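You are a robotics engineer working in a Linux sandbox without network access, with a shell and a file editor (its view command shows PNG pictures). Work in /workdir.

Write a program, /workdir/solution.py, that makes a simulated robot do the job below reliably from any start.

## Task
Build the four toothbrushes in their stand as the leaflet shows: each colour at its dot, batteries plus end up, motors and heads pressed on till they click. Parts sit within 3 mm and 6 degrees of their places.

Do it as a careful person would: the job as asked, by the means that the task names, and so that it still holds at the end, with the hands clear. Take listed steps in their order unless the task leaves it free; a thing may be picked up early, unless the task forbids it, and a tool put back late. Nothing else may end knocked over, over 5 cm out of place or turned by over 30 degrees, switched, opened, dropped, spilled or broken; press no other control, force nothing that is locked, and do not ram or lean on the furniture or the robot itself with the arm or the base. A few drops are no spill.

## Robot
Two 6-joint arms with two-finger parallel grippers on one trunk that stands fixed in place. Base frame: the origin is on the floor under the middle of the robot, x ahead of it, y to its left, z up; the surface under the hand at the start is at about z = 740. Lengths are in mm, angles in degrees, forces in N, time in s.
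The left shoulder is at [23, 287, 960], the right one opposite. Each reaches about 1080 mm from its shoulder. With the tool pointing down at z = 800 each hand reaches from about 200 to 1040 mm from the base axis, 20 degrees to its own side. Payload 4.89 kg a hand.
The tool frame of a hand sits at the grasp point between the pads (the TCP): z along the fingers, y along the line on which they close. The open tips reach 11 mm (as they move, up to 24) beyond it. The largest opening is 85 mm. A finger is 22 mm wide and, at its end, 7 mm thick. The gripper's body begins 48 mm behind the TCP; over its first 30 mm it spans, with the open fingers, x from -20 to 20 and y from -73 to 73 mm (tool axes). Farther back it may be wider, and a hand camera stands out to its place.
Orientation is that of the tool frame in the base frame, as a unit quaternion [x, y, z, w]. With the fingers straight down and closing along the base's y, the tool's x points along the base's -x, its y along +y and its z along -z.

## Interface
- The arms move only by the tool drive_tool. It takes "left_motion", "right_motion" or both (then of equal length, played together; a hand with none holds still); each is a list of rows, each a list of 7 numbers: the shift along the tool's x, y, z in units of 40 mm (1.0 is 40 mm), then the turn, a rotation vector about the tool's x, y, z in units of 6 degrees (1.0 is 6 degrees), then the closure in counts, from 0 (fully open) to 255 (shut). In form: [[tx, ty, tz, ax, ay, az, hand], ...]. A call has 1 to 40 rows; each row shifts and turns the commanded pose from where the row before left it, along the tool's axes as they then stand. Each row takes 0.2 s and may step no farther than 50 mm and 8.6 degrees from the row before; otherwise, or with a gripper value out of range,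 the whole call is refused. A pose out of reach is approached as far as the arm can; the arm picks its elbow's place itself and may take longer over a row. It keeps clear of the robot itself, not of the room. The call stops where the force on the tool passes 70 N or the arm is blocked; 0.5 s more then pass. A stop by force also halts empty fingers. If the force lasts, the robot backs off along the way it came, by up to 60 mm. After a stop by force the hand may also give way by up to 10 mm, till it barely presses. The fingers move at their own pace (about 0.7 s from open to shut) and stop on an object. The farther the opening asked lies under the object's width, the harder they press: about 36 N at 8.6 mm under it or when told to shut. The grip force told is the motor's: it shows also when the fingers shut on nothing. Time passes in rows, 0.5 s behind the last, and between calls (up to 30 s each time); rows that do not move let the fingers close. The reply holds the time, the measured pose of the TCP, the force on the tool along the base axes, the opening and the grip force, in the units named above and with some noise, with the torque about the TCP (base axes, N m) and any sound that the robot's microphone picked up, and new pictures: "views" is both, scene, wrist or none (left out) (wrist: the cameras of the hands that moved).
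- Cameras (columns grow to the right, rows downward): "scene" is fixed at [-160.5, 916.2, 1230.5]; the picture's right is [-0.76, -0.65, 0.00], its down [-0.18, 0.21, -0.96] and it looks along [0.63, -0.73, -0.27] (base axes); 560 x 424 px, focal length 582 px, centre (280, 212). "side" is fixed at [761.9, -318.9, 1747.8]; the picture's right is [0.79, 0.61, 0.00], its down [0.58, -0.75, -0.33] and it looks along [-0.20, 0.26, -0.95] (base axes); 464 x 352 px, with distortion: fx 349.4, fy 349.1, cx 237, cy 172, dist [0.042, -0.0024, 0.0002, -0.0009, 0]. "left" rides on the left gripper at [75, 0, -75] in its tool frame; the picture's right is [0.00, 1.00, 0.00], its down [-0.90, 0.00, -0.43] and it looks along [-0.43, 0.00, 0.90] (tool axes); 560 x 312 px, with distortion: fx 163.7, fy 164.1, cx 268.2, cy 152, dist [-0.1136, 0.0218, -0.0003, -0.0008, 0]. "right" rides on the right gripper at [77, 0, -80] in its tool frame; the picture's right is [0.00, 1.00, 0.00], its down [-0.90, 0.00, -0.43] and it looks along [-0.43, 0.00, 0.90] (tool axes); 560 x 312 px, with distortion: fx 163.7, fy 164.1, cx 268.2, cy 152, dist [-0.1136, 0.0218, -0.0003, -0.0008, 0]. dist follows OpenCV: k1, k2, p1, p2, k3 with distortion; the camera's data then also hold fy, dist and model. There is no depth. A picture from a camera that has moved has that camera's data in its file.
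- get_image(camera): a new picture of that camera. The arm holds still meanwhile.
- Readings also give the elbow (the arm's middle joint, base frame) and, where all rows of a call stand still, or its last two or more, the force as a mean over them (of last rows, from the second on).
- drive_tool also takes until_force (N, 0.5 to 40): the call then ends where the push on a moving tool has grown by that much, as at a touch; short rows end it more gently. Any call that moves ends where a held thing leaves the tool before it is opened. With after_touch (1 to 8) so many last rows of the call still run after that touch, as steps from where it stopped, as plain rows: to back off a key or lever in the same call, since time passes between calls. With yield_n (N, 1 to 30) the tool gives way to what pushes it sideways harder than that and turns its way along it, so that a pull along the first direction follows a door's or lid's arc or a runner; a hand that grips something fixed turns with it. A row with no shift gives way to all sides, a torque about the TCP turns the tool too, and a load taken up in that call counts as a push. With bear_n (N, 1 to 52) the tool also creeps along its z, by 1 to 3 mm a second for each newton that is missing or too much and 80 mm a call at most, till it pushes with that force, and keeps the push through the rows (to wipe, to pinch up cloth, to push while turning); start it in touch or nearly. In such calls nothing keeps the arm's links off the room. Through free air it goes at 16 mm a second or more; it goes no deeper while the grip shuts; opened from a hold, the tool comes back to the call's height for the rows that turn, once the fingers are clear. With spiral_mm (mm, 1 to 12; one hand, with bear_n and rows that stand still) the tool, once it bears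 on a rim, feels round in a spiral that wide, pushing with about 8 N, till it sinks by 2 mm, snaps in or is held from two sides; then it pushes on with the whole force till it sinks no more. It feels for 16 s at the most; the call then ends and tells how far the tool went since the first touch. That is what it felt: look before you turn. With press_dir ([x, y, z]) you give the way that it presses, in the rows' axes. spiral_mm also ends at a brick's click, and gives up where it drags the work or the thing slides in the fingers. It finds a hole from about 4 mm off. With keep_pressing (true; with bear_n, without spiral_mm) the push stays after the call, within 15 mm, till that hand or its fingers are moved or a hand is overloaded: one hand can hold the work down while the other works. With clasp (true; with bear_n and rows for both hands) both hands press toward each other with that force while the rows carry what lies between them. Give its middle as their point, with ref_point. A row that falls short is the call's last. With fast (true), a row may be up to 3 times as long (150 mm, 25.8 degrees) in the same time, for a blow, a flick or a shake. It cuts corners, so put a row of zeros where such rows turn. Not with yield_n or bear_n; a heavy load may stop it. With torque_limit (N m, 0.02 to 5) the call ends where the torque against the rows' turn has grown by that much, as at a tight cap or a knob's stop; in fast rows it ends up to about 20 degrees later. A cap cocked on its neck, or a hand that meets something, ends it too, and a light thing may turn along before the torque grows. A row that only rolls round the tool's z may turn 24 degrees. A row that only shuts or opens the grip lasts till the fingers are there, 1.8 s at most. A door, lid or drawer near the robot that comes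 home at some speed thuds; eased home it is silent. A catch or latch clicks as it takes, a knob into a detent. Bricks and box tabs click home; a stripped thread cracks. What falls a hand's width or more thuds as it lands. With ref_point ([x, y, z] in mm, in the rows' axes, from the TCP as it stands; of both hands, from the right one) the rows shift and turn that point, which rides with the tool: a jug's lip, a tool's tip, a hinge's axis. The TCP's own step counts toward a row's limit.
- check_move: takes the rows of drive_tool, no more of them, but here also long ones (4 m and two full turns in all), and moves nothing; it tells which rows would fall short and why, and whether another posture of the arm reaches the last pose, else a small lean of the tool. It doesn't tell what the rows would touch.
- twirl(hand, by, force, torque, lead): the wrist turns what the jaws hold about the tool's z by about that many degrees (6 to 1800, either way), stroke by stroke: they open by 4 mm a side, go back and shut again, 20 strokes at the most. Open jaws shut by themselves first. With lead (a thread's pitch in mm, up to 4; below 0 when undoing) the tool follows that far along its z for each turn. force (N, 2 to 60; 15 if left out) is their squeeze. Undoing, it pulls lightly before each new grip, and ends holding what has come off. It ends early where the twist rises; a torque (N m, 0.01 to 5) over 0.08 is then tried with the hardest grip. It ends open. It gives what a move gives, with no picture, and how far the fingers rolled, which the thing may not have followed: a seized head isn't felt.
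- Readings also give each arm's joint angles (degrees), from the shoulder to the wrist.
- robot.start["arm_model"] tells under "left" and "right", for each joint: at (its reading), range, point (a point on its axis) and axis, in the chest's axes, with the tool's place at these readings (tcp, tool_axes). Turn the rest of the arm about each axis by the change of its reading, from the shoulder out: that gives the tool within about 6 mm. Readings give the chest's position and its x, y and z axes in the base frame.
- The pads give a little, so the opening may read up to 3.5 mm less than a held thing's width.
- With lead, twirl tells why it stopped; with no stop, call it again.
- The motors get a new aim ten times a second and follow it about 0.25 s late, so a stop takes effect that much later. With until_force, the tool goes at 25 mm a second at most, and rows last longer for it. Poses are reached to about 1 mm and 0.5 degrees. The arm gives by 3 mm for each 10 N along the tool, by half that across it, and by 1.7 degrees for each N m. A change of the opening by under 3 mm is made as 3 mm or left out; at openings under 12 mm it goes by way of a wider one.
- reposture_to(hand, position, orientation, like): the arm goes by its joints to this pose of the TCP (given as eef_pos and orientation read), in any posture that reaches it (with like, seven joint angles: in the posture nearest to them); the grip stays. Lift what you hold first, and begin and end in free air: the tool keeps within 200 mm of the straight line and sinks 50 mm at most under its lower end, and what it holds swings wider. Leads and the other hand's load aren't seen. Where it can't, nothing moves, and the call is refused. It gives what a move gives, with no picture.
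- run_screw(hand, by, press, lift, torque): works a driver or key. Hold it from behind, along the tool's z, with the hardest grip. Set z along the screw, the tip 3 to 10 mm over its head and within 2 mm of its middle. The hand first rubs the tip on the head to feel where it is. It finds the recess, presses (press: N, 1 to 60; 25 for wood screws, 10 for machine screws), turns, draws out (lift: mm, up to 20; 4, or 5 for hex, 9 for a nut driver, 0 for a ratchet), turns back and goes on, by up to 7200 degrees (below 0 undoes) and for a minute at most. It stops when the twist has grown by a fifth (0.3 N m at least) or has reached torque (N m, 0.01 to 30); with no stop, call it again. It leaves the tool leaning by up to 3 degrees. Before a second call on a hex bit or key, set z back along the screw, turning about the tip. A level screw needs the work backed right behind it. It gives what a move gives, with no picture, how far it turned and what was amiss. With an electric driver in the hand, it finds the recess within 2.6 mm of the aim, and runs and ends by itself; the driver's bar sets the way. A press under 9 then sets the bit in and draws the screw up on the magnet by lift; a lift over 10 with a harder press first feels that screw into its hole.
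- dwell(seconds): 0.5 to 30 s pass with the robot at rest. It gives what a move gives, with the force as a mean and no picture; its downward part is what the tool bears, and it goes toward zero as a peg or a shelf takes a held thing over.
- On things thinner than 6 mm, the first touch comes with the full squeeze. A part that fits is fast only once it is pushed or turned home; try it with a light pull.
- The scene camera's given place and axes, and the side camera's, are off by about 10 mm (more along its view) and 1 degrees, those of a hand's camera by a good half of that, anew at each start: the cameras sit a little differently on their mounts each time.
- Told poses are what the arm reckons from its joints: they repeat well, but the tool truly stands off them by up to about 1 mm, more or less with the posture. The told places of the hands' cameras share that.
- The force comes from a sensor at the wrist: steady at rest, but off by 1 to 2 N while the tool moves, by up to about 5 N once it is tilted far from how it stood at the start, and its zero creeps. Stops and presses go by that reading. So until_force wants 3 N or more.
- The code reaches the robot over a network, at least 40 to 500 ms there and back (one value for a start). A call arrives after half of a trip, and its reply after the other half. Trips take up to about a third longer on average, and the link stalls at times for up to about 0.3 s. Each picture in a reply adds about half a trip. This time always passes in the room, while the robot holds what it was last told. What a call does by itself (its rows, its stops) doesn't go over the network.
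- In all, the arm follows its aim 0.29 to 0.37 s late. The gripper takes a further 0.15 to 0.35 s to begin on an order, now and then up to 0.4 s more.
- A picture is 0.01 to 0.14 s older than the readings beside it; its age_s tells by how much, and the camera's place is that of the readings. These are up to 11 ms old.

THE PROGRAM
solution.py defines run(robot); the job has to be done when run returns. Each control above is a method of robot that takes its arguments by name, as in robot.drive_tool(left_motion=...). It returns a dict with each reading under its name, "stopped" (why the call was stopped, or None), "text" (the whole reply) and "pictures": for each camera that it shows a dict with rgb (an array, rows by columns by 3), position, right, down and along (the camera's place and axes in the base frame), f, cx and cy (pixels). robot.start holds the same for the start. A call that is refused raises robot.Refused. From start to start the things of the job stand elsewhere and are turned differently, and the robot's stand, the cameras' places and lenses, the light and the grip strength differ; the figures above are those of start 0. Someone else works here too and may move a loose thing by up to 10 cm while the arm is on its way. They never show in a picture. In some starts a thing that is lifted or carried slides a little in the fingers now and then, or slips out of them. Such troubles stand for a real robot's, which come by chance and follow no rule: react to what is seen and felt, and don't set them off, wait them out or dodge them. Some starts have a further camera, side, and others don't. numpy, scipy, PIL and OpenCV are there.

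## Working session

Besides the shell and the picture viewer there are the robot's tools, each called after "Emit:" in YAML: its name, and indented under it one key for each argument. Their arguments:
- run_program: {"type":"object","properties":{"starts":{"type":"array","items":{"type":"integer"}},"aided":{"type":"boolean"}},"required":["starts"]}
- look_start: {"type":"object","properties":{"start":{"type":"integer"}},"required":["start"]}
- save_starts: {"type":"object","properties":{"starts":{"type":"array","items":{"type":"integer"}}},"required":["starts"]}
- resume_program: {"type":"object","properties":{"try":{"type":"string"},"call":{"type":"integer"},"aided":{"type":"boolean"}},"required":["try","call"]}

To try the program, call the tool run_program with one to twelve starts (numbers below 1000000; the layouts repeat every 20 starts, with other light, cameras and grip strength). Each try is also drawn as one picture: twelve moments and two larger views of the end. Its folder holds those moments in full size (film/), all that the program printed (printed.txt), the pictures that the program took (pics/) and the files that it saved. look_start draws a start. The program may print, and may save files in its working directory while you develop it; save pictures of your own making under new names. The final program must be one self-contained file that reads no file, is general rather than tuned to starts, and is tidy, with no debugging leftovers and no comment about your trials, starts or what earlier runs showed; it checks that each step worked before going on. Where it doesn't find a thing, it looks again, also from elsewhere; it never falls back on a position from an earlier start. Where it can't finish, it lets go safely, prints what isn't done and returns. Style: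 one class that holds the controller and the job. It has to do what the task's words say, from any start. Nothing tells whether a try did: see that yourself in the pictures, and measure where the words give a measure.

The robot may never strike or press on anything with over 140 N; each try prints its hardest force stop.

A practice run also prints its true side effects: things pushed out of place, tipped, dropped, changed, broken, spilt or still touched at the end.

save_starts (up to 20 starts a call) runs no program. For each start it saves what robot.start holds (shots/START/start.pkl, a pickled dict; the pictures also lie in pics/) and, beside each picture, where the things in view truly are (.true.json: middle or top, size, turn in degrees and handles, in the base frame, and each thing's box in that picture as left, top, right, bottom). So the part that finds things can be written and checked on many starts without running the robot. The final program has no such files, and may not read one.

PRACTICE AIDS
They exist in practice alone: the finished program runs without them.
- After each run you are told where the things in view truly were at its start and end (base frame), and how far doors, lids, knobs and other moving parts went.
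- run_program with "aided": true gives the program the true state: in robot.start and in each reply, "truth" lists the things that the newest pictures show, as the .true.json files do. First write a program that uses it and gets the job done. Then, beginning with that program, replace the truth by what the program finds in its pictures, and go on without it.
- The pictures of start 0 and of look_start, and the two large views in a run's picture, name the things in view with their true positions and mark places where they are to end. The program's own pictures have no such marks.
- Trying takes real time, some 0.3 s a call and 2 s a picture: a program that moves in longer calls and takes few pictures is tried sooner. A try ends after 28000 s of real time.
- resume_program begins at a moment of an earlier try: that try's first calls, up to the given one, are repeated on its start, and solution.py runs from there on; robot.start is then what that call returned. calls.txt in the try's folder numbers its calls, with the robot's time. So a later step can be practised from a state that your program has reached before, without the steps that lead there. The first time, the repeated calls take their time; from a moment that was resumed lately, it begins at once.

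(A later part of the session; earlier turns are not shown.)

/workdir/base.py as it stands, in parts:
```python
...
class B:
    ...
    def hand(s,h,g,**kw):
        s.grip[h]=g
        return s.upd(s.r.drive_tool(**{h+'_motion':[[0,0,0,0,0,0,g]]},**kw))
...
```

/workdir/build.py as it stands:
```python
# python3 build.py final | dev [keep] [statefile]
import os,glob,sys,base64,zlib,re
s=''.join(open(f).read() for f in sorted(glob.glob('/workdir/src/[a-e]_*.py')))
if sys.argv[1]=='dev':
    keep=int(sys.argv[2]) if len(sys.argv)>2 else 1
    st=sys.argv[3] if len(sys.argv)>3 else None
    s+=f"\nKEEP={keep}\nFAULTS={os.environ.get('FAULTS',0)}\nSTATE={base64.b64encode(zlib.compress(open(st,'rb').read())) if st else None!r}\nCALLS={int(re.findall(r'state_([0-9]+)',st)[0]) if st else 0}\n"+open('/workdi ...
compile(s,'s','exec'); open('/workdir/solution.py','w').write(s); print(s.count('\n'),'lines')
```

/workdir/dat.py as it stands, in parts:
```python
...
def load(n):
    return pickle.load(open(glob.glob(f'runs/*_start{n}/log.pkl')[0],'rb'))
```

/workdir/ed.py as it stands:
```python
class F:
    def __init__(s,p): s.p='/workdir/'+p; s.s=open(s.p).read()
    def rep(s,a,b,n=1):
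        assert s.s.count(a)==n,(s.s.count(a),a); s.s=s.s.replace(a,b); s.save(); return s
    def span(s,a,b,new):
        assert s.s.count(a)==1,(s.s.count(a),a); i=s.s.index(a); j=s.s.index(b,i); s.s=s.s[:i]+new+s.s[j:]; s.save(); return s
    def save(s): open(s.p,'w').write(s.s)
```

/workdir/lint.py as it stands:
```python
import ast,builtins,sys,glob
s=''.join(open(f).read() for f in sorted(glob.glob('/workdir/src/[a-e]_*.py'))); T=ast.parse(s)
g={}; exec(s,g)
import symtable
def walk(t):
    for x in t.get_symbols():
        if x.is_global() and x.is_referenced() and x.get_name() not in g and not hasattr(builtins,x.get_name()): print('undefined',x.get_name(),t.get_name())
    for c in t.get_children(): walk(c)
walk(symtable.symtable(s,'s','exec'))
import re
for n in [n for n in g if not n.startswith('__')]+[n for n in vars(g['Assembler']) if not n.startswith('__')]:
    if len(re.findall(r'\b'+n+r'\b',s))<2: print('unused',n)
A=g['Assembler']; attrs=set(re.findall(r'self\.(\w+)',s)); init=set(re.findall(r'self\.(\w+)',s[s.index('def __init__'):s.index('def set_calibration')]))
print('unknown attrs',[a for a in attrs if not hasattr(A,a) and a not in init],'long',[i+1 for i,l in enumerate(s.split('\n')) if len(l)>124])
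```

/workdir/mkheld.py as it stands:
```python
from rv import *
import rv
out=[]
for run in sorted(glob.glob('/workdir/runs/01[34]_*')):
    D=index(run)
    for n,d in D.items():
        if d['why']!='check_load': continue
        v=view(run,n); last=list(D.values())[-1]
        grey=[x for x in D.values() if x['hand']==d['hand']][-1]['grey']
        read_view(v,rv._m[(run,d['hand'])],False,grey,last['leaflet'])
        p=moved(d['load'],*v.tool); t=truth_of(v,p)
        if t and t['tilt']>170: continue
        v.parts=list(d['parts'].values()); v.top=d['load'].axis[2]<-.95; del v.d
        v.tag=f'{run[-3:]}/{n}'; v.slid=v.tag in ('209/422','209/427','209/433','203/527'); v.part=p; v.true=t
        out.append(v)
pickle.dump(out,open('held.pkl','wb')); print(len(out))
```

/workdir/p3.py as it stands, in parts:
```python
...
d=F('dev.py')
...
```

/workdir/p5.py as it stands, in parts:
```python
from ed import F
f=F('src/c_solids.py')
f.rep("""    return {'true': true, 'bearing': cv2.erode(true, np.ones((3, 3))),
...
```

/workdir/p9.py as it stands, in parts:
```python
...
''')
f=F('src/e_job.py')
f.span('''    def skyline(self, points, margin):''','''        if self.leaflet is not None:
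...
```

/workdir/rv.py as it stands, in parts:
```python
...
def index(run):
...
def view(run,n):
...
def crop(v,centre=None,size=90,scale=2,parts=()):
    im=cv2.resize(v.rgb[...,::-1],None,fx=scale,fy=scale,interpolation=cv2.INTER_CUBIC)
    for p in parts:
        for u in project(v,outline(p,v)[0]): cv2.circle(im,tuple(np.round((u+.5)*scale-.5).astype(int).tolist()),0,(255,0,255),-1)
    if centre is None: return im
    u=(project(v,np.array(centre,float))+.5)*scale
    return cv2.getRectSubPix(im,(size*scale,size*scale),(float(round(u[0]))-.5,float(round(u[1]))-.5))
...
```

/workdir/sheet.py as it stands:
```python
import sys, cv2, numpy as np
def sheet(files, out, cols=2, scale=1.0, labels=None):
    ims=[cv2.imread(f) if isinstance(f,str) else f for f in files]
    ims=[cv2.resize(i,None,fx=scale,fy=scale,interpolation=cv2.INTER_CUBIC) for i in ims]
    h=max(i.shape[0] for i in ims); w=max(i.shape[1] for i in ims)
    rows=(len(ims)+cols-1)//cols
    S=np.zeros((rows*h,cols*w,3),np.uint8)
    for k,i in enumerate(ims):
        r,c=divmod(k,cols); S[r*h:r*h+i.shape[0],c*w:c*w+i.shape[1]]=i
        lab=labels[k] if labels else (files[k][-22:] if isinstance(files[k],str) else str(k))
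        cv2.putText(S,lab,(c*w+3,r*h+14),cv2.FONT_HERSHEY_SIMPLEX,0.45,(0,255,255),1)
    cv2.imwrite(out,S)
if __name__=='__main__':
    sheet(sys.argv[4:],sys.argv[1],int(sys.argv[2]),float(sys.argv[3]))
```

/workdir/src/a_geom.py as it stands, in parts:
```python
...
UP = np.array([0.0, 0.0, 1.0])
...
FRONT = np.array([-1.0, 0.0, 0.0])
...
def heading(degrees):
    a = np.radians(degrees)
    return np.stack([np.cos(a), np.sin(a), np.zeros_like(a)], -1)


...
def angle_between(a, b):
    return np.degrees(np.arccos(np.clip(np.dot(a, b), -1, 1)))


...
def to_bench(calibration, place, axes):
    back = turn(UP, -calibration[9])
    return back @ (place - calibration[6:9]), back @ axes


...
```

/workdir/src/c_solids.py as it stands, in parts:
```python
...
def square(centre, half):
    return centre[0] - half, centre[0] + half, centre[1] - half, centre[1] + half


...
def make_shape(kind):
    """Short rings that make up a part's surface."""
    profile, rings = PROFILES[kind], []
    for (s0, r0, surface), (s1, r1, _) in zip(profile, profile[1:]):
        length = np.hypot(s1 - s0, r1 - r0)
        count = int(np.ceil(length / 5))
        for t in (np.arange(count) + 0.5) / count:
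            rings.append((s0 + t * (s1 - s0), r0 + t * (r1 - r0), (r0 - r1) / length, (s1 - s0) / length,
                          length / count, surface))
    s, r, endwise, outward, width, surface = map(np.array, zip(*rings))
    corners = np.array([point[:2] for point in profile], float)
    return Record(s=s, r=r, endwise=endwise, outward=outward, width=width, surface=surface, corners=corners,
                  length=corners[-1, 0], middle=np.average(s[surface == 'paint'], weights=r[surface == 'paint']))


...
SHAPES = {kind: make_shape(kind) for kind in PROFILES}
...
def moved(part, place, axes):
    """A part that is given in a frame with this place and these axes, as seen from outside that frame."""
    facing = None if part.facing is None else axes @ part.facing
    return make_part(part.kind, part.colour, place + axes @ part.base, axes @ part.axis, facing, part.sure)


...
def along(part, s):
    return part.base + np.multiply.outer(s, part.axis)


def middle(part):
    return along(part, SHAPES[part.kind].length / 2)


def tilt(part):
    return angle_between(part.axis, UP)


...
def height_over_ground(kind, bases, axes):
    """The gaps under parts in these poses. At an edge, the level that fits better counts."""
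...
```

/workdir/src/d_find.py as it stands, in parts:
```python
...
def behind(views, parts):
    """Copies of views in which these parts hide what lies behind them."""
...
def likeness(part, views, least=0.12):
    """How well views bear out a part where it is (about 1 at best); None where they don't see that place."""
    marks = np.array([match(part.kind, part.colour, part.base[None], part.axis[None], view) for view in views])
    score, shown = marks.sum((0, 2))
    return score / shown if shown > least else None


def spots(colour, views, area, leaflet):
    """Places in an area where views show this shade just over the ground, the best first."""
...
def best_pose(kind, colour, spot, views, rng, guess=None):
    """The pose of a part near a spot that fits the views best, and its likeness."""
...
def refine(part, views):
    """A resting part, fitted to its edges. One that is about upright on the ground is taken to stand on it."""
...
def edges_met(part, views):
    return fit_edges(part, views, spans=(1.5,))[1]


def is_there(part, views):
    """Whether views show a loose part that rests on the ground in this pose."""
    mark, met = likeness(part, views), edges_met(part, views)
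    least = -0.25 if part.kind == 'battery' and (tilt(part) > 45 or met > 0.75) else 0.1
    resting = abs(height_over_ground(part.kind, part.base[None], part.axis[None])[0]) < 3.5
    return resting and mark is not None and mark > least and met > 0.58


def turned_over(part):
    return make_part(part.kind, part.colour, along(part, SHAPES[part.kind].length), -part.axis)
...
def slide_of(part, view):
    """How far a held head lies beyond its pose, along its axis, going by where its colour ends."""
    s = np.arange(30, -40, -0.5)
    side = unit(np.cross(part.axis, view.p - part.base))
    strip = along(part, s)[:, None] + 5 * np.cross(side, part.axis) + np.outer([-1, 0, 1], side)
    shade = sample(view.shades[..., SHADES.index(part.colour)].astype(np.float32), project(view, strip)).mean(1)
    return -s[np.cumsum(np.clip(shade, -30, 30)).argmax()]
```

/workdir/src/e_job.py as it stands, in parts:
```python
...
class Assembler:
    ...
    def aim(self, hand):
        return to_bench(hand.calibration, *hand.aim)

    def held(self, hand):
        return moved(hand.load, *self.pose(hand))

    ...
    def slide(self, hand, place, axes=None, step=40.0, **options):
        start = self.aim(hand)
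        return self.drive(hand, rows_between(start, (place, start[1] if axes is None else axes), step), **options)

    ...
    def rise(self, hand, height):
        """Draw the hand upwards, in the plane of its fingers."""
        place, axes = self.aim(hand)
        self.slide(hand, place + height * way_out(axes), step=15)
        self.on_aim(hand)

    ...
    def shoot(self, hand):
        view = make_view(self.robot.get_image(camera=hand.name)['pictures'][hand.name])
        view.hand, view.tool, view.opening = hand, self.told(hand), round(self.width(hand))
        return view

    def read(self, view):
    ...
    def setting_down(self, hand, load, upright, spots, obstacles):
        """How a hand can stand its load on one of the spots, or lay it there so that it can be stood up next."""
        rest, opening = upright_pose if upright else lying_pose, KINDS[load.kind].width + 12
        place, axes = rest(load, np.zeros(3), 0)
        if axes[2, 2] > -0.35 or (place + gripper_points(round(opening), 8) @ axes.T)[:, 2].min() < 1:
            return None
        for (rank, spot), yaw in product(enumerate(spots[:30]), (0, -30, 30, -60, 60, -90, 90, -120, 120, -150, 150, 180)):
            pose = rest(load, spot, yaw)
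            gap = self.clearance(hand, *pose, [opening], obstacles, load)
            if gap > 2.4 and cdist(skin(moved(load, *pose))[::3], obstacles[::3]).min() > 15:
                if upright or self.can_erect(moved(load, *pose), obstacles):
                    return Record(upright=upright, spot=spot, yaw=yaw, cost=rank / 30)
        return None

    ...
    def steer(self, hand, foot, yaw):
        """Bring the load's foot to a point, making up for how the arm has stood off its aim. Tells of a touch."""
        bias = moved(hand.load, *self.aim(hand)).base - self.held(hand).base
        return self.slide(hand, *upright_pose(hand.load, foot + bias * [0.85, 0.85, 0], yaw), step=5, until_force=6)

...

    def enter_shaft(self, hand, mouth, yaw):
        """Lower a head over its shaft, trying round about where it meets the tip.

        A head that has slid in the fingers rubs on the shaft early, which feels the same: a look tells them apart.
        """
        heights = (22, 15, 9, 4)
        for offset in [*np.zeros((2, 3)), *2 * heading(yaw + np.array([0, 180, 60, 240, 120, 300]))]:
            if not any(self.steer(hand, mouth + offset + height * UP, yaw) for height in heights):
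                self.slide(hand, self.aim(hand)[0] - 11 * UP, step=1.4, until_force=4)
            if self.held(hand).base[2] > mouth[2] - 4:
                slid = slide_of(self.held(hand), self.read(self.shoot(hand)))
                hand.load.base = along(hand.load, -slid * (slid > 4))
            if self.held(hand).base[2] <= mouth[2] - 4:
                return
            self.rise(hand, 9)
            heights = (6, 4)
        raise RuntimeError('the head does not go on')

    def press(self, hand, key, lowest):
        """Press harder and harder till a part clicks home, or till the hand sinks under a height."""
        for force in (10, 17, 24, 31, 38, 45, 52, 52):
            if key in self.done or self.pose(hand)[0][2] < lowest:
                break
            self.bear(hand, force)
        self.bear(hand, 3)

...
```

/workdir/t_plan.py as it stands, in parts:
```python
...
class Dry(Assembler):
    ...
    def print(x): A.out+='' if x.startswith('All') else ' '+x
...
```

```bash
cd /workdir && sed -n 1,329p src/d_find.py | awk '/^def (spots|best_pose|likeness|behind|guesses|scores|score|seeds|resting|sweep_of|visible|settle)/{p=1} /^def /{if($0!~/^def (spots|best_pose|likeness|behind|guesses|scores|score|seeds|resting|visible|settle)/)p=0} p' | head -150; grep -n "^def " src/d_find.py src/b_cam.py | cut -d: -f3 | tr '\n' ' ' | cut -c1-1500
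```

```text
def behind(views, parts):
    """Copies of views in which these parts hide what lies behind them."""
    out = []
    for view in views:
        depth = view.depth.copy()
        for part in parts:
            points = skin(part)
            pixels = project(view, points)
            if in_frame(view, pixels).any():
                cover, hull = np.zeros(depth.shape, np.uint8), cv2.convexHull(np.round(pixels).astype(np.int32))
                cv2.polylines(cv2.fillConvexPoly(cover, hull, 1), [hull], True, 1, 4)
                np.minimum(depth, int(np.linalg.norm(points - view.p, axis=1).min()) - 6, depth, where=cover > 0)
        out.append(Record(**{**vars(view), 'depth': depth}))
    return out


def visible(view, points):
    index, distance = look_up(view, points)
    return distance < view.depth[index] + 4


def likeness(part, views, least=0.12):
    """How well views bear out a part where it is (about 1 at best); None where they don't see that place."""
    marks = np.array([match(part.kind, part.colour, part.base[None], part.axis[None], view) for view in views])
    score, shown = marks.sum((0, 2))
    return score / shown if shown > least else None


def spots(colour, views, area, leaflet):
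    """Places in an area where views show this shade just over the ground, the best first."""
    step = 3
    grid = plane_grid(np.arange(area[0], area[1], step), np.arange(area[2], area[3], step), 0)
    grid[..., 2] = ground(grid) + 9
    total, count = 0, 0
    for view in views:
        index, distance = look_up(view, grid)
        weight = (distance < view.depth[index] + 4) * (200 / np.maximum(distance, 150)) ** 3
        shade = cv2.dilate(view.shades[..., SHADES.index(colour)].clip(0).astype(np.uint8), np.ones((3, 3)))
        total, count = total + weight * shade[index] / 100, count + weight
    heat = cv2.GaussianBlur(np.float32(total / (count + 0.25)), (0, 0), 1.3)
    peaks = (heat == ndimage.maximum_filter(heat, 9)) & (heat > 0.12)
    peaks &= within(TABLE, grid) & ~within(TRAY, grid) & (leaflet_gap(leaflet, grid) > 0)
    return grid[peaks][np.argsort(-heat[peaks])].astype(float)


def best_pose(kind, colour, spot, views, rng, guess=None):
    """The pose of a part near a spot that fits the views best, and its likeness."""
    shape = SHAPES[kind]
    around = spot + np.array([[0, 0, 3], [10, 0, 8], [-10, 0, 8], [0, 10, 8], [0, -10, 8], [0, 0, 20]])
    worth = np.array([visible(view, around).mean() * 170 / max(np.linalg.norm(view.p - spot), 140) for view in views])
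    chosen = [k for k in np.argsort(-worth)[:7] if worth[k] > 0.15]
    if not chosen:
        return None, -1

    def score(poses):
        axes = poses[:, 3:]
        bases = poses[:, :3] - shape.middle * axes
        marks = sum(worth[k] * match(kind, colour, bases, axes, views[k])[0] for k in chosen) / worth[chosen].sum()
        return marks - 0.02 * np.maximum(np.abs(height_over_ground(kind, bases, axes)) - 1.5, 0)

    def mutate(poses, scale):
        axes = unit(poses[:, 3:] + scale * rng.normal(0, 0.14, (len(poses), 3)))
        upright = (np.abs(axes[:, 2]) > 0.95) & (rng.random(len(poses)) < 0.6)
        axes[upright] = np.sign(axes[upright, 2:]) * UP
        slide = scale * rng.normal(0, shape.middle / 5, (len(poses), 1)) * axes
        return np.c_[poses[:, :3] + slide + scale * rng.normal(0, 2.2, (len(poses), 3)), axes]

    results = []
    for count, lean, spread, scatter in ((400, 90, 9, 3.5), (130, 0, 0, 7), (30, 180, 0, 3.5)):
        lean = np.radians(lean + spread * rng.standard_t(3, (count, 1)))
        axes = np.sin(lean) * heading(rng.uniform(0, 360, count)) + np.cos(lean) * UP
        centres = spot + rng.normal(0, scatter, (count, 3)) + rng.uniform(-0.6, 0.6, (count, 1)) * shape.middle * axes
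        centres[:, 2] -= height_over_ground(kind, centres - shape.middle * axes, axes)
        results.append(evolve(score, np.c_[centres, axes], mutate, rng, 4, keep=8 if spread else 3, brood=12))
    pose = max(results, key=lambda result: result[1])[0]
    ends = [pose, pose * [1, 1, 1, -1, -1, -1]] + ([np.r_[along(guess, shape.middle), guess.axis]] if guess else [])
    results = [evolve(score, end[None], mutate, rng, 7, keep=5, brood=14) for end in ends]
    pose, mark = max(results, key=lambda result: result[1])
    return make_part(kind, colour, pose[:3] - shape.middle * pose[3:], pose[3:]), mark


def pixel_rays(view) def gripper_mask(view, place, axes, opening) def board_colour(views) def read_view(view, rays, covered, grey, leaflet) def dot_colours(views) def look_up(view, points) def behind(views, parts) def visible(view, points) def evolve(score, start, mutate, rng, rounds, keep=10, brood=16) def find_leaflet(views, rng) def match(kind, colour, bases, axes, view) def likeness(part, views, least=0.12) def spots(colour, views, area, leaflet) def best_pose(kind, colour, spot, views, rng, guess=None) def outline(part, view) def edge_offsets(view, points, ways, span) def fit_edges(part, views, shift=(9, 9, 9), lean=(20, 20, 20), frame=np.eye(3), spans=(3, 2.5, 2, 1.5, 1.5)) def refine(part, views) def find_part(kind, colour, views, area, leaflet, rng) def find_mounted(kind, colour, seat, views) def edges_met(part, views) def is_there(part, views) def turned_over(part) def brightness(view, points) def bore_contrast(part, views) def mark_strength(part, ways, views) def bristle_edges(part, ways, view) def can_face(part) def facing_of(part, views) def locate(guess, views, rng, fitted) def side_to_see(part, views) def has_moved(part, views) def slide_of(part, view) def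 make_view(picture) def place_view(view, calibration) def project(view, points) def sample(image, pixels) def in_frame(view, pixels, border=4) def plane_grid(xs, ys, z) def find_dots(view) def dot_centre(view, dot) def dot_sightings(views) def adjust(sightings, calibration) 
```

```bash
cd /workdir && awk '/advance head\/green/{p=1} p' runs/019_start516/log.txt | grep -v "steer\|off aim" | cut -c1-150 | sed -n '4,44p'; awk '/^\[64[6-9]|^\[6[5-9][0-9]|^\[7[0-2][0-9]/' runs/019_start516/log.txt | grep "plan\|pick_out" | cut -c1-170
```

```text
[559 t1263 r1598]  plan right m-0.9 slant0 roll-0 down0 open20 gap3.4 {'yaw': 0.0, 'cost': 0.0}
[561 t1269 r1602]   guarded False F(0.1,1.4,-0.9) w19.5 tcp(-109.0,-264.3,112.9)
[562 t1269 r1603]   last look d(-0.2,0.1,-0.0) met0.87 like0.76 
[563 t1273 r1606]   guarded False F(0.8,1.6,-0.7) w19.5 tcp(-109.1,-264.4,67.5)
[564 t1274 r1608]   grip 0 F(0.5,1.5,-0.6) w12.3 tcp(-109.1,-264.4,67.5)
[572 t1290 r1641]   guarded True F(0.1,0.9,-0.3) w12.9 foot(-0.40,-29.37,148.60) t0.4
[573 t1290 r1643]   slide_of -30.0 
[577 t1296 r1658]   guarded True F(-0.1,0.9,0.2) w12.9 foot(-1.50,-29.46,148.40) t0.4
[578 t1296 r1660]   slide_of -30.0 
[582 t1302 r1672]   guarded True F(-0.4,1.3,0.0) w12.9 foot(1.10,-29.37,148.50) t0.4
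[583 t1302 r1673]   slide_of -30.0 
[587 t1309 r1688]   guarded True F(0.2,1.2,-0.5) w12.9 foot(-2.70,-29.16,148.50) t0.4
[588 t1309 r1689]   slide_of -30.0 
[592 t1315 r1704]   guarded True F(-0.2,1.2,0.1) w12.9 foot(0.60,-27.50,148.70) t0.5
[593 t1315 r1706]   slide_of -30.0 
[597 t1322 r1721]   guarded False F(0.0,1.3,-1.1) w12.9 foot(-1.61,-31.56,141.10) t0.4
[597 t1322 r1721]   entered F(0.0,1.3,-1.1) w12.9 foot(-1.61,-31.56,141.10) t0.4
[598 t1324 r1726]   bear 10  F(0.1,0.8,-0.8) w12.9 foot(-1.94,-31.80,118.00) t0.6
[599 t1326 r1731]   bear 3  F(-0.2,1.0,-0.9) w12.9 foot(-2.01,-31.56,110.30) t0.4
[600 t1328 r1735]   grip 20 F(-0.1,1.1,-0.6) w20.4 tcp(-2.2,-31.3,177.7)
[606 t1339 r1744]   locate False d(-1.3,-1.4,-4.9) met0.50 like-1.00 
[608 t1347 r1752]   locate False d(-1.3,-1.7,-6.8) met0.41 like-0.99 
[608 t1347 r1752]  LOSE head/green (-1.8,-31.4,166.2) examine
[608 t1347 r1752]  SETBACK the green head is not where it was
[608 t1347 r1752] == advance head/blue
[614 t1363 r1766]  pick_out [('head/green', 'hea:g m(-37.5,-118.2,36.7) t97.1 a-89')]
[618 t1375 r1776]   locate True d(-0.1,0.1,-0.0) met0.98 like0.93 
[618 t1375 r1776]  examined head/blue right [616, 618] hea:b m(-108.5,-214.5,37.7) t0.0 f-178.9 
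[618 t1375 r1776]  plan right m-0.0 slant0 roll0 down0 open28 gap43.4 {'yaw': 0.0, 'cost': 0.0}
[620 t1382 r1781]   guarded False F(-0.2,1.3,-1.2) w28.5 tcp(-107.9,-214.5,111.6)
[621 t1382 r1782]   last look d(-0.3,0.5,-0.1) met0.92 like0.75 
[622 t1386 r1785]   guarded False F(0.1,1.2,-1.3) w28.5 tcp(-108.4,-214.2,66.9)
[623 t1387 r1787]   grip 0 F(0.0,1.3,-1.5) w12.3 tcp(-108.4,-214.2,66.9)
[631 t1402 r1811]   guarded False F(0.0,1.5,1.7) w12.3 foot(0.11,-89.23,142.50) t0.2
[631 t1402 r1811]   entered F(0.0,1.5,1.7) w12.3 foot(0.11,-89.23,142.50) t0.2
[632 t1404 r1816]   bear 10  F(-0.4,0.8,9.3) w12.3 foot(1.12,-89.00,140.50) t0.3
[633 t1406 r1820]   bear 17  F(-0.1,0.7,13.6) w12.3 foot(1.85,-89.27,134.10) t0.5
[634 t1408 r1825]   bear 24  F(-0.2,1.3,24.2) w12.3 foot(3.09,-89.17,132.71) t0.9
[635 t1408 r1830]   !! snap None
[635 t1410 r1830]   bear 31  F(-0.3,0.9,27.0) w12.3 foot(2.85,-88.67,127.31) t0.8
[636 t1412 r1835]   bear 3  F(0.2,1.5,3.1) w12.3 foot(1.42,-89.17,127.70) t0.4
[646 t1439 r1861]  plan right m-2.8 slant40 roll14 down55 open28 gap2.0 {'upright': True, 'spot': '(-110,0,0)', 'yaw': 0.0, 'cost': 0.0}
[667 t1495 r1921]  plan right m-0.0 slant0 roll-0 down0 open28 gap43.4 {'upright': True, 'spot': '(-110,0,0)', 'yaw': 0.0, 'cost': 0.0}
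[685 t1537 r1965]  plan right m-0.0 slant0 roll-0 down0 open28 gap43.4 {'upright': True, 'spot': '(-110,0,0)', 'yaw': 0.0, 'cost': 0.0}
[703 t1577 r2005]  plan right m-1.0 slant0 roll0 down0 open28 gap3.6 {'yaw': 0.0, 'cost': 0.0}
[717 t1613 r2041]  pick_out [('head/green', 'None')]
```

```bash
cd /workdir && cat > t23.py <<'EOF'
from rv import *
run='019_start516'; D=index(run)
ns=[n for n in D if 711<n<720]; vs=[view(run,n) for n in ns]
c=to_bench(vs[0].cal,np.array([613.,-91,759]),np.eye(3))[0]; print(ns,c)
ims=[crop(v,c,80,3) for v in vs]; tags=[str(n) for n in ns]
for n in [n for n in D if 564<n<609][-3:]:
    v=view(run,n); ims.append(crop(v,(0,-30,150),120,2)); tags.append(str(n))
sheet(ims,'tmp.png',6,1.0,tags)
EOF
python3 t23.py
```

```text
[713, 715, 717, 719] [-155.64008076   -0.70634425    7.38674707]
```

View /workdir/tmp.png

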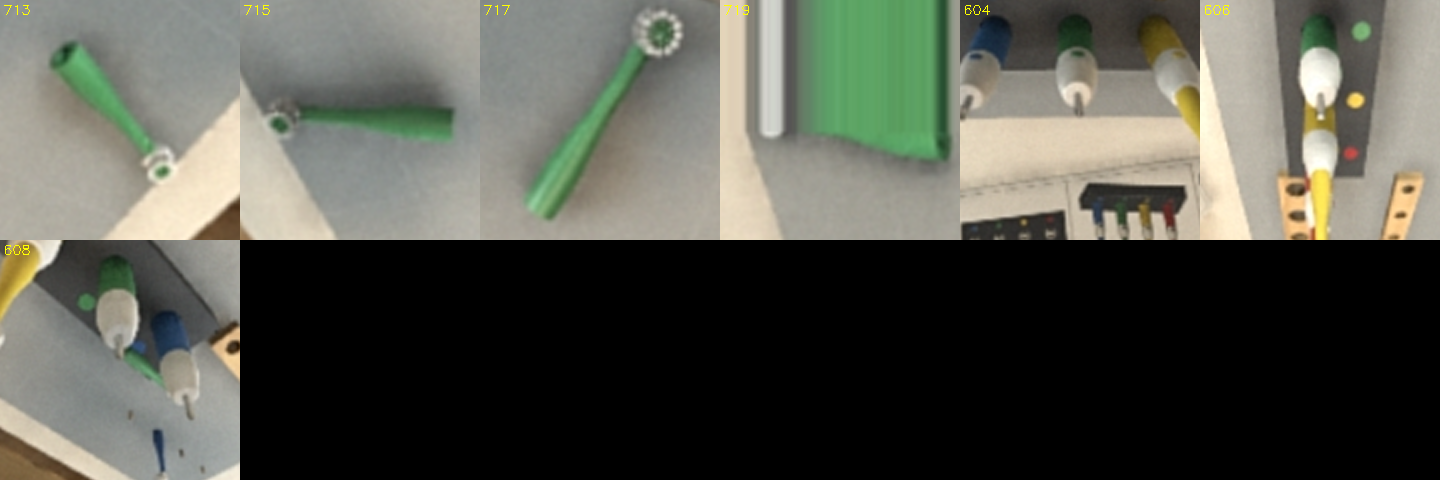

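```bash
cd /workdir && cat > t24.py <<'EOF'
from rv import *
run='019_start516'; D=index(run)
ns=[713,715,717]; vs=[view(run,n) for n in ns]; d=D[717]
vs=behind(vs,d['parts'].values()); rng=np.random.default_rng(0)
for s in spots('green',vs,square(np.array([-111,0]),200),d['leaflet'])[:4]:
    p,m=best_pose('head','green',s,vs,rng); q=refine(p,vs)
    print(s,m,middle(p).round(1),p.axis.round(2),'|',middle(q).round(1),q.axis.round(2),likeness(q,vs),edges_met(q,vs),height_over_ground('head',q.base[None],q.axis[None]))
ims=[];tags=[]
for n in (573,578,588,593):
    v=view(run,n); h=moved(D[n]['load'],*v.tool); print(n,tilt(h),h.base.round(1)); ims.append(crop(v,along(h,25),110,3,[h])); tags.append(str(n))
sheet(ims,'tmp.png',4,1.0,tags)
EOF
python3 t24.py; sed -n '/^def read_view/,/^def dot_colours/p;/^def match/,/^def likeness/p;/^def outline/,/^def find_part/p' src/d_find.py
```

```text
[-128.  -11.    9.] 0.8910410063870874 [-155.2   -1.5    5.1] [-0.94  0.34 -0.  ] | [-156.    -0.4    4.7] [-0.95  0.32 -0.07] 0.9716019955033629 0.9032258064516129 [-4.2125001]
[-35. -29.  42.] 0.010479999611482294 [-12.1 -30.1  71.2] [-0.13 -0.01  0.99] | [-12.3 -30.2  71.2] [-0.13 -0.01  0.99] None 0.5 [-0.00010371]
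573 0.4103464040319345 [ -0.4 -29.4 148.6]
578 0.4103464040319345 [ -1.5 -29.5 148.4]
588 0.4103464040319345 [ -2.7 -29.2 148.5]
593 0.4837743527947454 [  0.6 -27.5 148.7]
def read_view(view, rays, covered, grey, leaflet):
    """Add to a view how far each pixel sees, and how much it speaks for (+) or against (-) each shade."""
    ways = rays @ view.R.T.astype(np.float32)
    eye = view.p.astype(np.float32)
    inverse = 1 / np.where(np.abs(ways) < 1e-6, 1e-6, ways)
    depth = np.full(ways.shape[:2], 2000, np.float32)
    for x0, x1, y0, y1, top in FIXTURES:
        a, b = (np.float32([x0, y0, -40]) - eye) * inverse, (np.float32([x1, y1, top]) - eye) * inverse
        low, high = np.minimum(a, b), np.maximum(a, b)
        near = np.maximum(np.maximum(low[..., 0], low[..., 1]), low[..., 2])
        hit = (near > 0) & (near < np.minimum(np.minimum(high[..., 0], high[..., 1]), high[..., 2])) & (near < depth)
        depth[hit] = near[hit]
    hits = eye + ways * depth[..., None]
    busy = ~within(TABLE, hits, -3) | within(TRAY, hits, 12)
    if leaflet is not None:
        foot, axes = leaflet_frame(leaflet)
        reach = (foot - eye) @ axes[:, 0] / np.maximum(ways @ axes[:, 0], 1e-6)
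        sheet = (reach > 0) & (reach < depth) & (leaflet_gap(leaflet, eye + ways * reach[..., None]) < 1)
        depth[sheet] = reach[sheet]
        busy |= sheet
    dots = within((DOTS[0, 0], DOTS[0, 0], DOTS[-1, 1], DOTS[0, 1]), hits, 10) & (hits[..., 2] > STAND[4] - 1)
    holes_and_walls = np.abs(hits[..., 2] - ground(hits + ways * 0.2)) > 0.6
    holes_and_walls = cv2.dilate(holes_and_walls.astype(np.uint8), np.ones((5, 5))).astype(bool)

    logs = np.log((cv2.GaussianBlur(view.rgb.astype(np.float32), (0, 0), 0.6) + 4) / np.float32(grey + 4))
    red, green, blue = np.moveaxis(logs, 2, 0)
    a, b, level = 0.866 * (red - green), (red + green) / 2 - blue, np.maximum(np.maximum(red, green), blue)
    dark, neutral = ramp(level, -0.3, -0.9), ramp(np.hypot(a, b), 0.42, 0.22)
    on_stand = within(STAND, hits, 2)
    black = ramp(level + 0.5 * on_stand, -0.4, -0.85) * neutral
    black = cv2.morphologyEx(black.astype(np.float32), cv2.MORPH_CLOSE, np.ones((3, 3)))
    white = (0.5 * ramp(level, -0.7, -0.25) + 0.5 * ramp(level, -0.1, 0.45)) * neutral
    a, b = a * (1 + 0.8 * dark), b * (1 + 0.8 * dark)
    colours = np.stack([ramp(a - 0.4 * b, 0.14, 0.32) * ramp(a, 0.15, 0.3),
                        ramp(b - 2.4 * a, 0.15, 0.36) * ramp(b, 0.33, 0.52) * ramp(a + 0.1 * b, -0.15, -0.03),
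                        ramp(-a, 0.1, 0.22) * ramp(b - 0.7 * a, 0.08, 0.22) * ramp(-a - 0.3 * b, -0.05, 0.1),
                        ramp(-0.5 * a - 0.87 * b, 0.2, 0.38) * ramp(np.abs(a - 0.58 * b), 0.3, 0.18)], -1)
    colours *= ramp(level, -2.0, -1.5)[..., None]
    shades = np.dstack([colours - (1 - colours) * (1 - 0.7 * dark * neutral)[..., None], 2 * black - 1, 2 * white - 1])
    for channels, doubtful in ((slice(0, 4), busy | dots), (slice(4, 5), busy | holes_and_walls)):
        shades[doubtful, channels] = np.minimum(shades[doubtful, channels], 0.3)
    view.shades = np.round(100 * shades).astype(np.int8)
    view.level = np.round(50 * (red + green + blue) / 3).clip(-127, 127).astype(np.int8)
    view.depth = np.where(covered, 0, depth).astype(np.int16)


def dot_colours(views):
def match(kind, colour, bases, axes, view):
    """How well a view bears out these poses of a part (about 1 at best), and how much of its paint is in sight."""
    shape = SHAPES[kind]
    arc = np.radians([-56, -33, -11, 11, 33, 56])
    keep = np.isin(shape.surface, ('paint', 'white'))
    s, r, endwise, outward, width = (x[keep, None] for x in (shape.s, shape.r, shape.endwise, shape.outward, shape.width))
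    arc = arc * np.where(outward > 0.5, 1, 2.68)
    local = np.stack([s + 0 * arc, r * np.sin(arc), r * np.cos(arc)], -1).reshape(-1, 3).astype(np.float32)
    normals = np.stack([endwise + 0 * arc, outward * np.sin(arc), outward * np.cos(arc)], -1).reshape(-1, 3)
    painted = np.repeat(shape.surface[keep] == 'paint', arc.shape[1])
    area = np.ravel(r * width * np.gradient(arc, axis=1) * 2)
    area = area / (0.8 * area[painted].sum())

    offset = view.p - bases
    front = unit(offset - np.sum(offset * axes, 1, keepdims=True) * axes)
    frames = np.stack([axes, np.cross(axes, front), front], 1).astype(np.float32)
    index, distance = look_up(view, bases[:, None].astype(np.float32) + local @ frames)
    eye = np.einsum('nij,nj->ni', frames, offset)
    shown = np.maximum(eye @ normals.T - np.sum(normals * local, 1), 0) / distance * area
    shown *= distance < view.depth[index] + 4
    verdict = view.shades[index + (np.where(painted, SHADES.index(colour), SHADES.index('white')),)] / 100
    score = (shown * verdict) @ np.where(painted, 1, 0.12)

    edged = np.isin(shape.surface, ('white', 'metal')) & (shape.outward > 0.5)
    if edged.any():
        s, r = shape.s[edged], shape.r[edged]
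        gap = np.maximum(1.5, 1.4 * np.linalg.norm(offset, axis=1).mean() / view.focal[0])
        across = np.array([r + gap, np.maximum(r - gap, 0), -r - gap, np.minimum(gap - r, 0)])
        local = np.stack([s + 0 * across, across, 0 * across], -1).reshape(-1, 3).astype(np.float32)
        index, distance = look_up(view, bases[:, None].astype(np.float32) + local @ frames)
        seen = (distance < view.depth[index] + 6).reshape(len(bases), 2, 2, -1).all(2)
        level = view.level[index].reshape(len(bases), 2, 2, -1).astype(np.float32)
        edge = (ramp(np.abs(level[:, :, 0] - level[:, :, 1]), 0, 9) - 0.3) * seen
        score += (0.9 if kind == 'motor' else 0.4) * edge.mean((1, 2)) * eye[:, 2] / np.linalg.norm(eye, axis=1)
    return score, shown @ painted


def likeness(part, views, least=0.12):
def outline(part, view):
    """Points on the edges that a view sees of a part, with the edges' directions."""
    shape = SHAPES[part.kind]
    offset = view.p - part.base
    height = offset @ part.axis
    front = unit(offset - height * part.axis)
    side = np.cross(part.axis, front)
    points, ways = [], []
    keep = (shape.outward > 0.5) & (shape.surface != 'tuft')
    slope = np.repeat(-shape.endwise[keep] / shape.outward[keep], 2)
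    shift = np.ravel(shape.width[keep, None] * [-0.25, 0.25])
    s, r = np.repeat(shape.s[keep], 2) + shift, np.repeat(shape.r[keep], 2) + shift * slope
    cos = (r + slope * (height - s)) / max(offset @ front, 1e-3)
    s, r, slope, cos = (x[np.abs(cos) < 0.9, None] for x in (s, r, slope, cos))
    for sign in (-1, 1):
        spoke = cos * front + sign * np.sqrt(1 - cos ** 2) * side
        points.append(part.base + s * part.axis + r * spoke)
        ways.append(part.axis + slope * spoke)
    for s, r in RIMS[part.kind]:
        spoke = spokes(part.axis, np.linspace(0, 360, int(2.5 * r) + 4, endpoint=False))
        points.append(along(part, s) + r * spoke)
        ways.append(np.cross(part.axis, spoke))
    points, ways = np.vstack(points), np.vstack(ways)
    sight = points[:, None] + unit(view.p - points)[:, None] * np.array([1.5, 3, 6, 10, 15, 21, 28, 36, 46, 58])[:, None]
    free = (depth_inside(part, sight).max(1) < 0.15) & visible(view, points)
    return points[free], ways[free]


def edge_offsets(view, points, ways, span):
    """How far the picture's edges lie from points (in pixels), their weights, and pixels per mm of shift."""
    pixels = project(view, points)
    tangent = project(view, points + 0.1 * ways) - pixels
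    normal = unit(tangent[:, ::-1] * [1, -1])
    steps = np.arange(-span - 1, span + 1.01, 0.5)
    strip = pixels[:, None, None] + normal[:, None, None] * steps[:, None] \
        + unit(tangent)[:, None, None] * np.array([-0.8, 0, 0.8])[:, None, None]
    profile = ndimage.gaussian_filter1d(sample(view.rgb.astype(np.float32), strip).mean(1), 1.0, axis=1)
    slope = np.linalg.norm(profile[:, 2:] - profile[:, :-2], axis=2)
    peak = (slope[:, 1:-1] > slope[:, :-2]) & (slope[:, 1:-1] >= slope[:, 2:])
    appeal = peak * np.sqrt(slope[:, 1:-1]) * np.exp(-0.7 * (steps[2:-2] / span) ** 2)
    k, row = appeal.argmax(1), np.arange(len(points))
    before, top, after = slope[row, k], slope[row, k + 1], slope[row, k + 2]
    offsets = steps[k + 2] + 0.25 * (after - before) / np.maximum(2 * top - before - after, 1e-6)
    gains = np.stack([np.sum((project(view, points + 0.1 * e) - pixels) * normal, 1) for e in np.eye(3)], 1) / 0.1
    return offsets, ramp(top, 2, 12) * (appeal.max(1) > 0), gains


def fit_edges(part, views, shift=(9, 9, 9), lean=(20, 20, 20), frame=np.eye(3), spans=(3, 2.5, 2, 1.5, 1.5)):
    """Move a part onto its edges in the views. shift and lean tell how unsure its pose is, along frame's axes.

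    Returns the part and the share of its edges that were met.
    """
    pivot, total, met = middle(part), np.zeros(6), 0.0
    stiffness = np.diag(0.6 / np.r_[shift, np.radians(lean)])
    fitted = part
    for span in spans:
        rows = []
        for view in views:
            points, ways = outline(fitted, view)
            if len(points):
                offsets, weights, gains = edge_offsets(view, points, ways, span)
                rows.append(np.c_[gains @ frame, np.cross(points - middle(fitted), gains) @ frame, offsets, weights])
        if not rows:
            return part, 0.0
        rows, step = np.vstack(rows), np.zeros(6)
        for tolerance in (span / 2, span / 3, span / 4):
            weight = np.sqrt(rows[:, 7] / (1 + ((rows[:, 6] - rows[:, :6] @ step) / tolerance) ** 2) / 4)
            step = np.linalg.lstsq(np.vstack([rows[:, :6] * weight[:, None], stiffness]),
                                   np.r_[rows[:, 6] * weight, -stiffness @ total], rcond=None)[0]
        total += step
        met = np.mean((np.abs(rows[:, 6] - rows[:, :6] @ step) < 0.8) & (rows[:, 7] > 0))
        R = Rotation.from_rotvec(frame @ total[3:]).as_matrix()
        fitted = moved(part, pivot + frame @ total[:3] - R @ pivot, R)
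    return fitted, met


def refine(part, views):
    """A resting part, fitted to its edges. One that is about upright on the ground is taken to stand on it."""
    part = fit_edges(part, views)[0]
    upright = abs(part.axis[2]) > np.cos(np.radians(7))
    if upright:
        axis = np.sign(part.axis[2]) * UP
        part = make_part(part.kind, part.colour, middle(part) - SHAPES[part.kind].length / 2 * axis, axis)
    for _ in range(2):
        gap = height_over_ground(part.kind, part.base[None], part.axis[None])[0]
        resting = abs(gap) < (12 if upright and part.kind == 'head' else 4 if upright else 2.5)
        part.base[2] -= gap * resting
        part = fit_edges(part, views, (9, 9, 0.03 if resting else 9), (1e-3 if upright else 1,) * 3, spans=(2, 1.5))[0]
    return part


def find_part(kind, colour, views, area, leaflet, rng):
```

View /workdir/tmp.png

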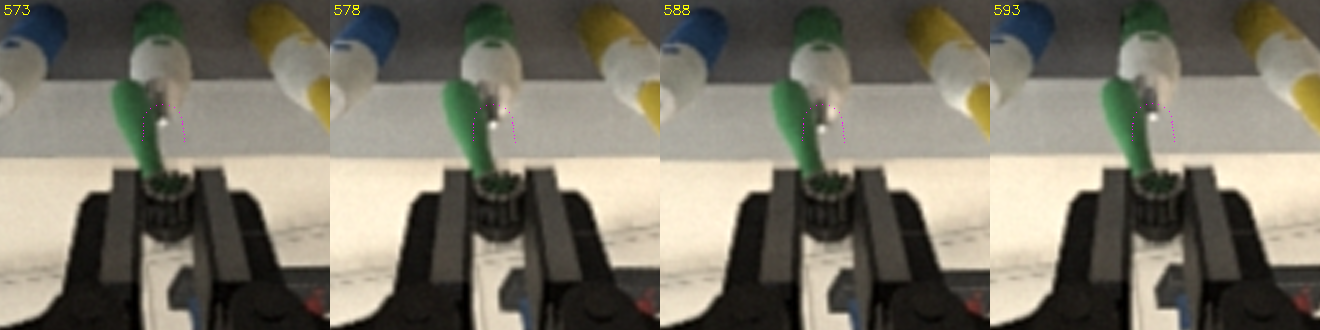

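```bash
cd /workdir && cat > p10.py <<'EOF'
from ed import F
f=F('src/c_solids.py')
f.rep('''    """Short rings that make up a part's surface."""''','''    """Short rings that make up a part's surface, and the circles on which it may rest."""''')
f.rep('''    return Record(s=s, r=r, endwise=endwise, outward=outward, width=width, surface=surface, corners=corners,
                  length=corners[-1, 0], middle=np.average(s[surface == 'paint'], weights=r[surface == 'paint']))''',
'''    rests = np.array([circle[:2] for circle in (*rings, *profile) if circle[-1] != 'tuft'], float)
    return Record(s=s, r=r, endwise=endwise, outward=outward, width=width, surface=surface, corners=corners, rests=rests,
                  length=corners[-1, 0], middle=np.average(s[surface == 'paint'], weights=r[surface == 'paint']))''')
f.rep('''    shape = SHAPES[kind]
    s, r = np.r_[shape.s, shape.corners[:, 0]][:, None], np.r_[shape.r, shape.corners[:, 1]][:, None]
    lowest''','''    s, r = SHAPES[kind].rests.T[..., None]
    lowest''')
f=F('src/d_find.py')
f.rep('''    least = -0.25 if part.kind == 'battery' and (tilt(part) > 45 or met > 0.75) else 0.1
    resting = abs(height_over_ground(part.kind, part.base[None], part.axis[None])[0]) < 3.5
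    return resting and mark is not None and mark > least and met > 0.58
''','''    least = -0.25 if part.kind == 'battery' and (tilt(part) > 45 or met > 0.75) else 0.1
    if mark is None or mark <= least or met <= 0.58:
        return False
    gap = height_over_ground(part.kind, part.base[None], part.axis[None])[0]
    return abs(gap) < (7 if mark > 0.6 and met > 0.75 else 3.5)
''')
f=F('src/e_job.py')
f.span('''    def enter_shaft(self''','''    def press(self, hand, key, lowest)''','''    def check_head(self, hand):
        """Look how a head sits in the fingers. A slide is allowed for; one that has swung aside has to be taken anew."""
        slid = slide_of(self.held(hand), self.read(self.shoot(hand)))
        if slid < -8:
            raise RuntimeError('the head has swung aside in the fingers')
        if slid > 4:
            hand.load.base = along(hand.load, -slid)

    def enter_shaft(self, hand, mouth, yaw):
        """Lower a head over its shaft, trying round about where it meets the tip.

        A head that has slid in the fingers rubs on the shaft early, which feels the same: a look tells them apart.
        """
        self.check_head(hand)
        heights = (22, 15, 9, 4)
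        for offset in [*np.zeros((2, 3)), *2 * heading(yaw + np.array([0, 180, 60, 240, 120, 300]))]:
            if not any(self.steer(hand, mouth + offset + height * UP, yaw) for height in heights):
                self.slide(hand, self.aim(hand)[0] - 11 * UP, step=1.4, until_force=4)
            if self.held(hand).base[2] > mouth[2] - 4:
                self.check_head(hand)
            if self.held(hand).base[2] <= mouth[2] - 4:
                return
            self.rise(hand, 9)
            heights = (6, 4)
        raise RuntimeError('the head does not go on')

''')
f.rep('''        for (rank, spot), yaw in product(enumerate(spots[:30]), (0, -30, 30, -60, 60, -90, 90, -120, 120, -150, 150, 180)):
''','''        yaws = sorted(range(-150, 181, 30), key=abs)
        if upright and load.facing is not None:
            yaws.sort(key=lambda yaw: angle_between(rest(load, place, yaw)[1] @ load.facing, FRONT))
        for (rank, spot), yaw in product(enumerate(spots[:30]), yaws):
''')
EOF
python3 p10.py && python3 t24.py | head -1; grep -h "slide_of" runs/01[5-9]*/log.txt | sed 's/.*slide_of //' | cut -c1-6 | sort -n | tr '\n' ' '; grep -n "held\|load" mkheld.py | head -5 | cut -c1-160
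```

```text
[-128.  -11.    9.] 0.9018096754162183 [-154.9   -1.4    4.7] [-0.95  0.32 -0.04] | [-156.    -0.4    4.7] [-0.95  0.32 -0.07] 0.973072923248849 0.9032258064516129 [0.00532504]
-30.0  -30.0  -30.0  -30.0  -30.0  -0.5   -0.5   -0.0  -0.0  -0.0  -0.0   0.5  0.5  0.5  0.5  | 0.5  | 1.0  1.5  2.5  7.0  | 10.0   11.0   14.5   15.0   15.5   16.0   17.5   18.5   19.5   19.5   20.0   21.0   24.0   26.0   7:        if d['why']!='check_load': continue
11:        p=moved(d['load'],*v.tool); t=truth_of(v,p)
13:        v.parts=list(d['parts'].values()); v.top=d['load'].axis[2]<-.95; del v.d
16:pickle.dump(out,open('held.pkl','wb')); print(len(out))
```

```bash
cd /workdir; (python3 t_find.py 100 101 102 103 104 105 106 107 108 109 > a.txt 2>&1 &); python3 t_find.py 110 111 112 113 114 115 116 117 118 119 > b.txt 2>&1; sleep 15; cat a.txt b.txt | cut -c1-130 | head -40
```

```text
100  barrelred NONE
```

```bash
cd /workdir; pgrep -af t_find | head -3; wc -l a.txt b.txt; cat a.txt b.txt | cut -c1-130 | head; cat t_find.py | cut -c1-200; grep -c check_head src/e_job.py
```

```text
 1 a.txt
 0 b.txt
 1 total
100  barrelred NONE
from offl import *
AREA=(-260,260,-560,560)
res={}
for n in map(int,sys.argv[1:]):
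    rng=np.random.default_rng(0); t0=time.time()
    D,V,leaf,m=prep(n,rng); t1=time.time()
    S=[v for v in V if v.tag=='survey']; parts=[]; W=S; s=''
    for kind in ('barrel','head','motor','battery'):
        for colour in (COLOURS if kind!='battery' else ['black']*4):
            p=find_part(kind,colour,W,AREA,leaf,rng); mark=0
            if p is None: s+=f' {kind}{colour} NONE'; continue
            near=sorted(W,key=lambda v:np.linalg.norm(v.p-middle(p)))[:6]
            if kind=='barrel' and p.axis[2]<-.7: p=make_part(kind,colour,along(p,75),-p.axis)
            T=[t for t in D['things'] if kind in t['name']]; e=[np.linalg.norm(np.array(t['centre'])-D['O']-middle(p)) for t in T]; t=T[np.argmin(e)]
            dt=tilt(p)-t['tilt']; p.mark=mark; p.truth=t
            bad=min(e)>4 or abs(dt)>10; p.like=likeness(p,near) or -9; p.met=fit_edges(p,near,spans=(1.5,))[1]; p.bad=bad
            if bad: s+=f' {kind[:3]}{colour[0]} {mark:.2f}/{p.like:.2f}/{p.met:.2f} !!{min(e):.0f},{dt:.0f} at {middle(p).round()}'
            parts.append(p); W=behind(W,[p])
    if s: print(n,s,flush=True)
    pickle.dump((leaf,parts),open(f'v/parts{n}.pkl','wb'))
3
```

```bash
cd /workdir && FAULTS=0.08 python3 build.py dev 2 && python3 lint.py | tail -1
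```

```text
1950 lines
unknown attrs [] long []
```

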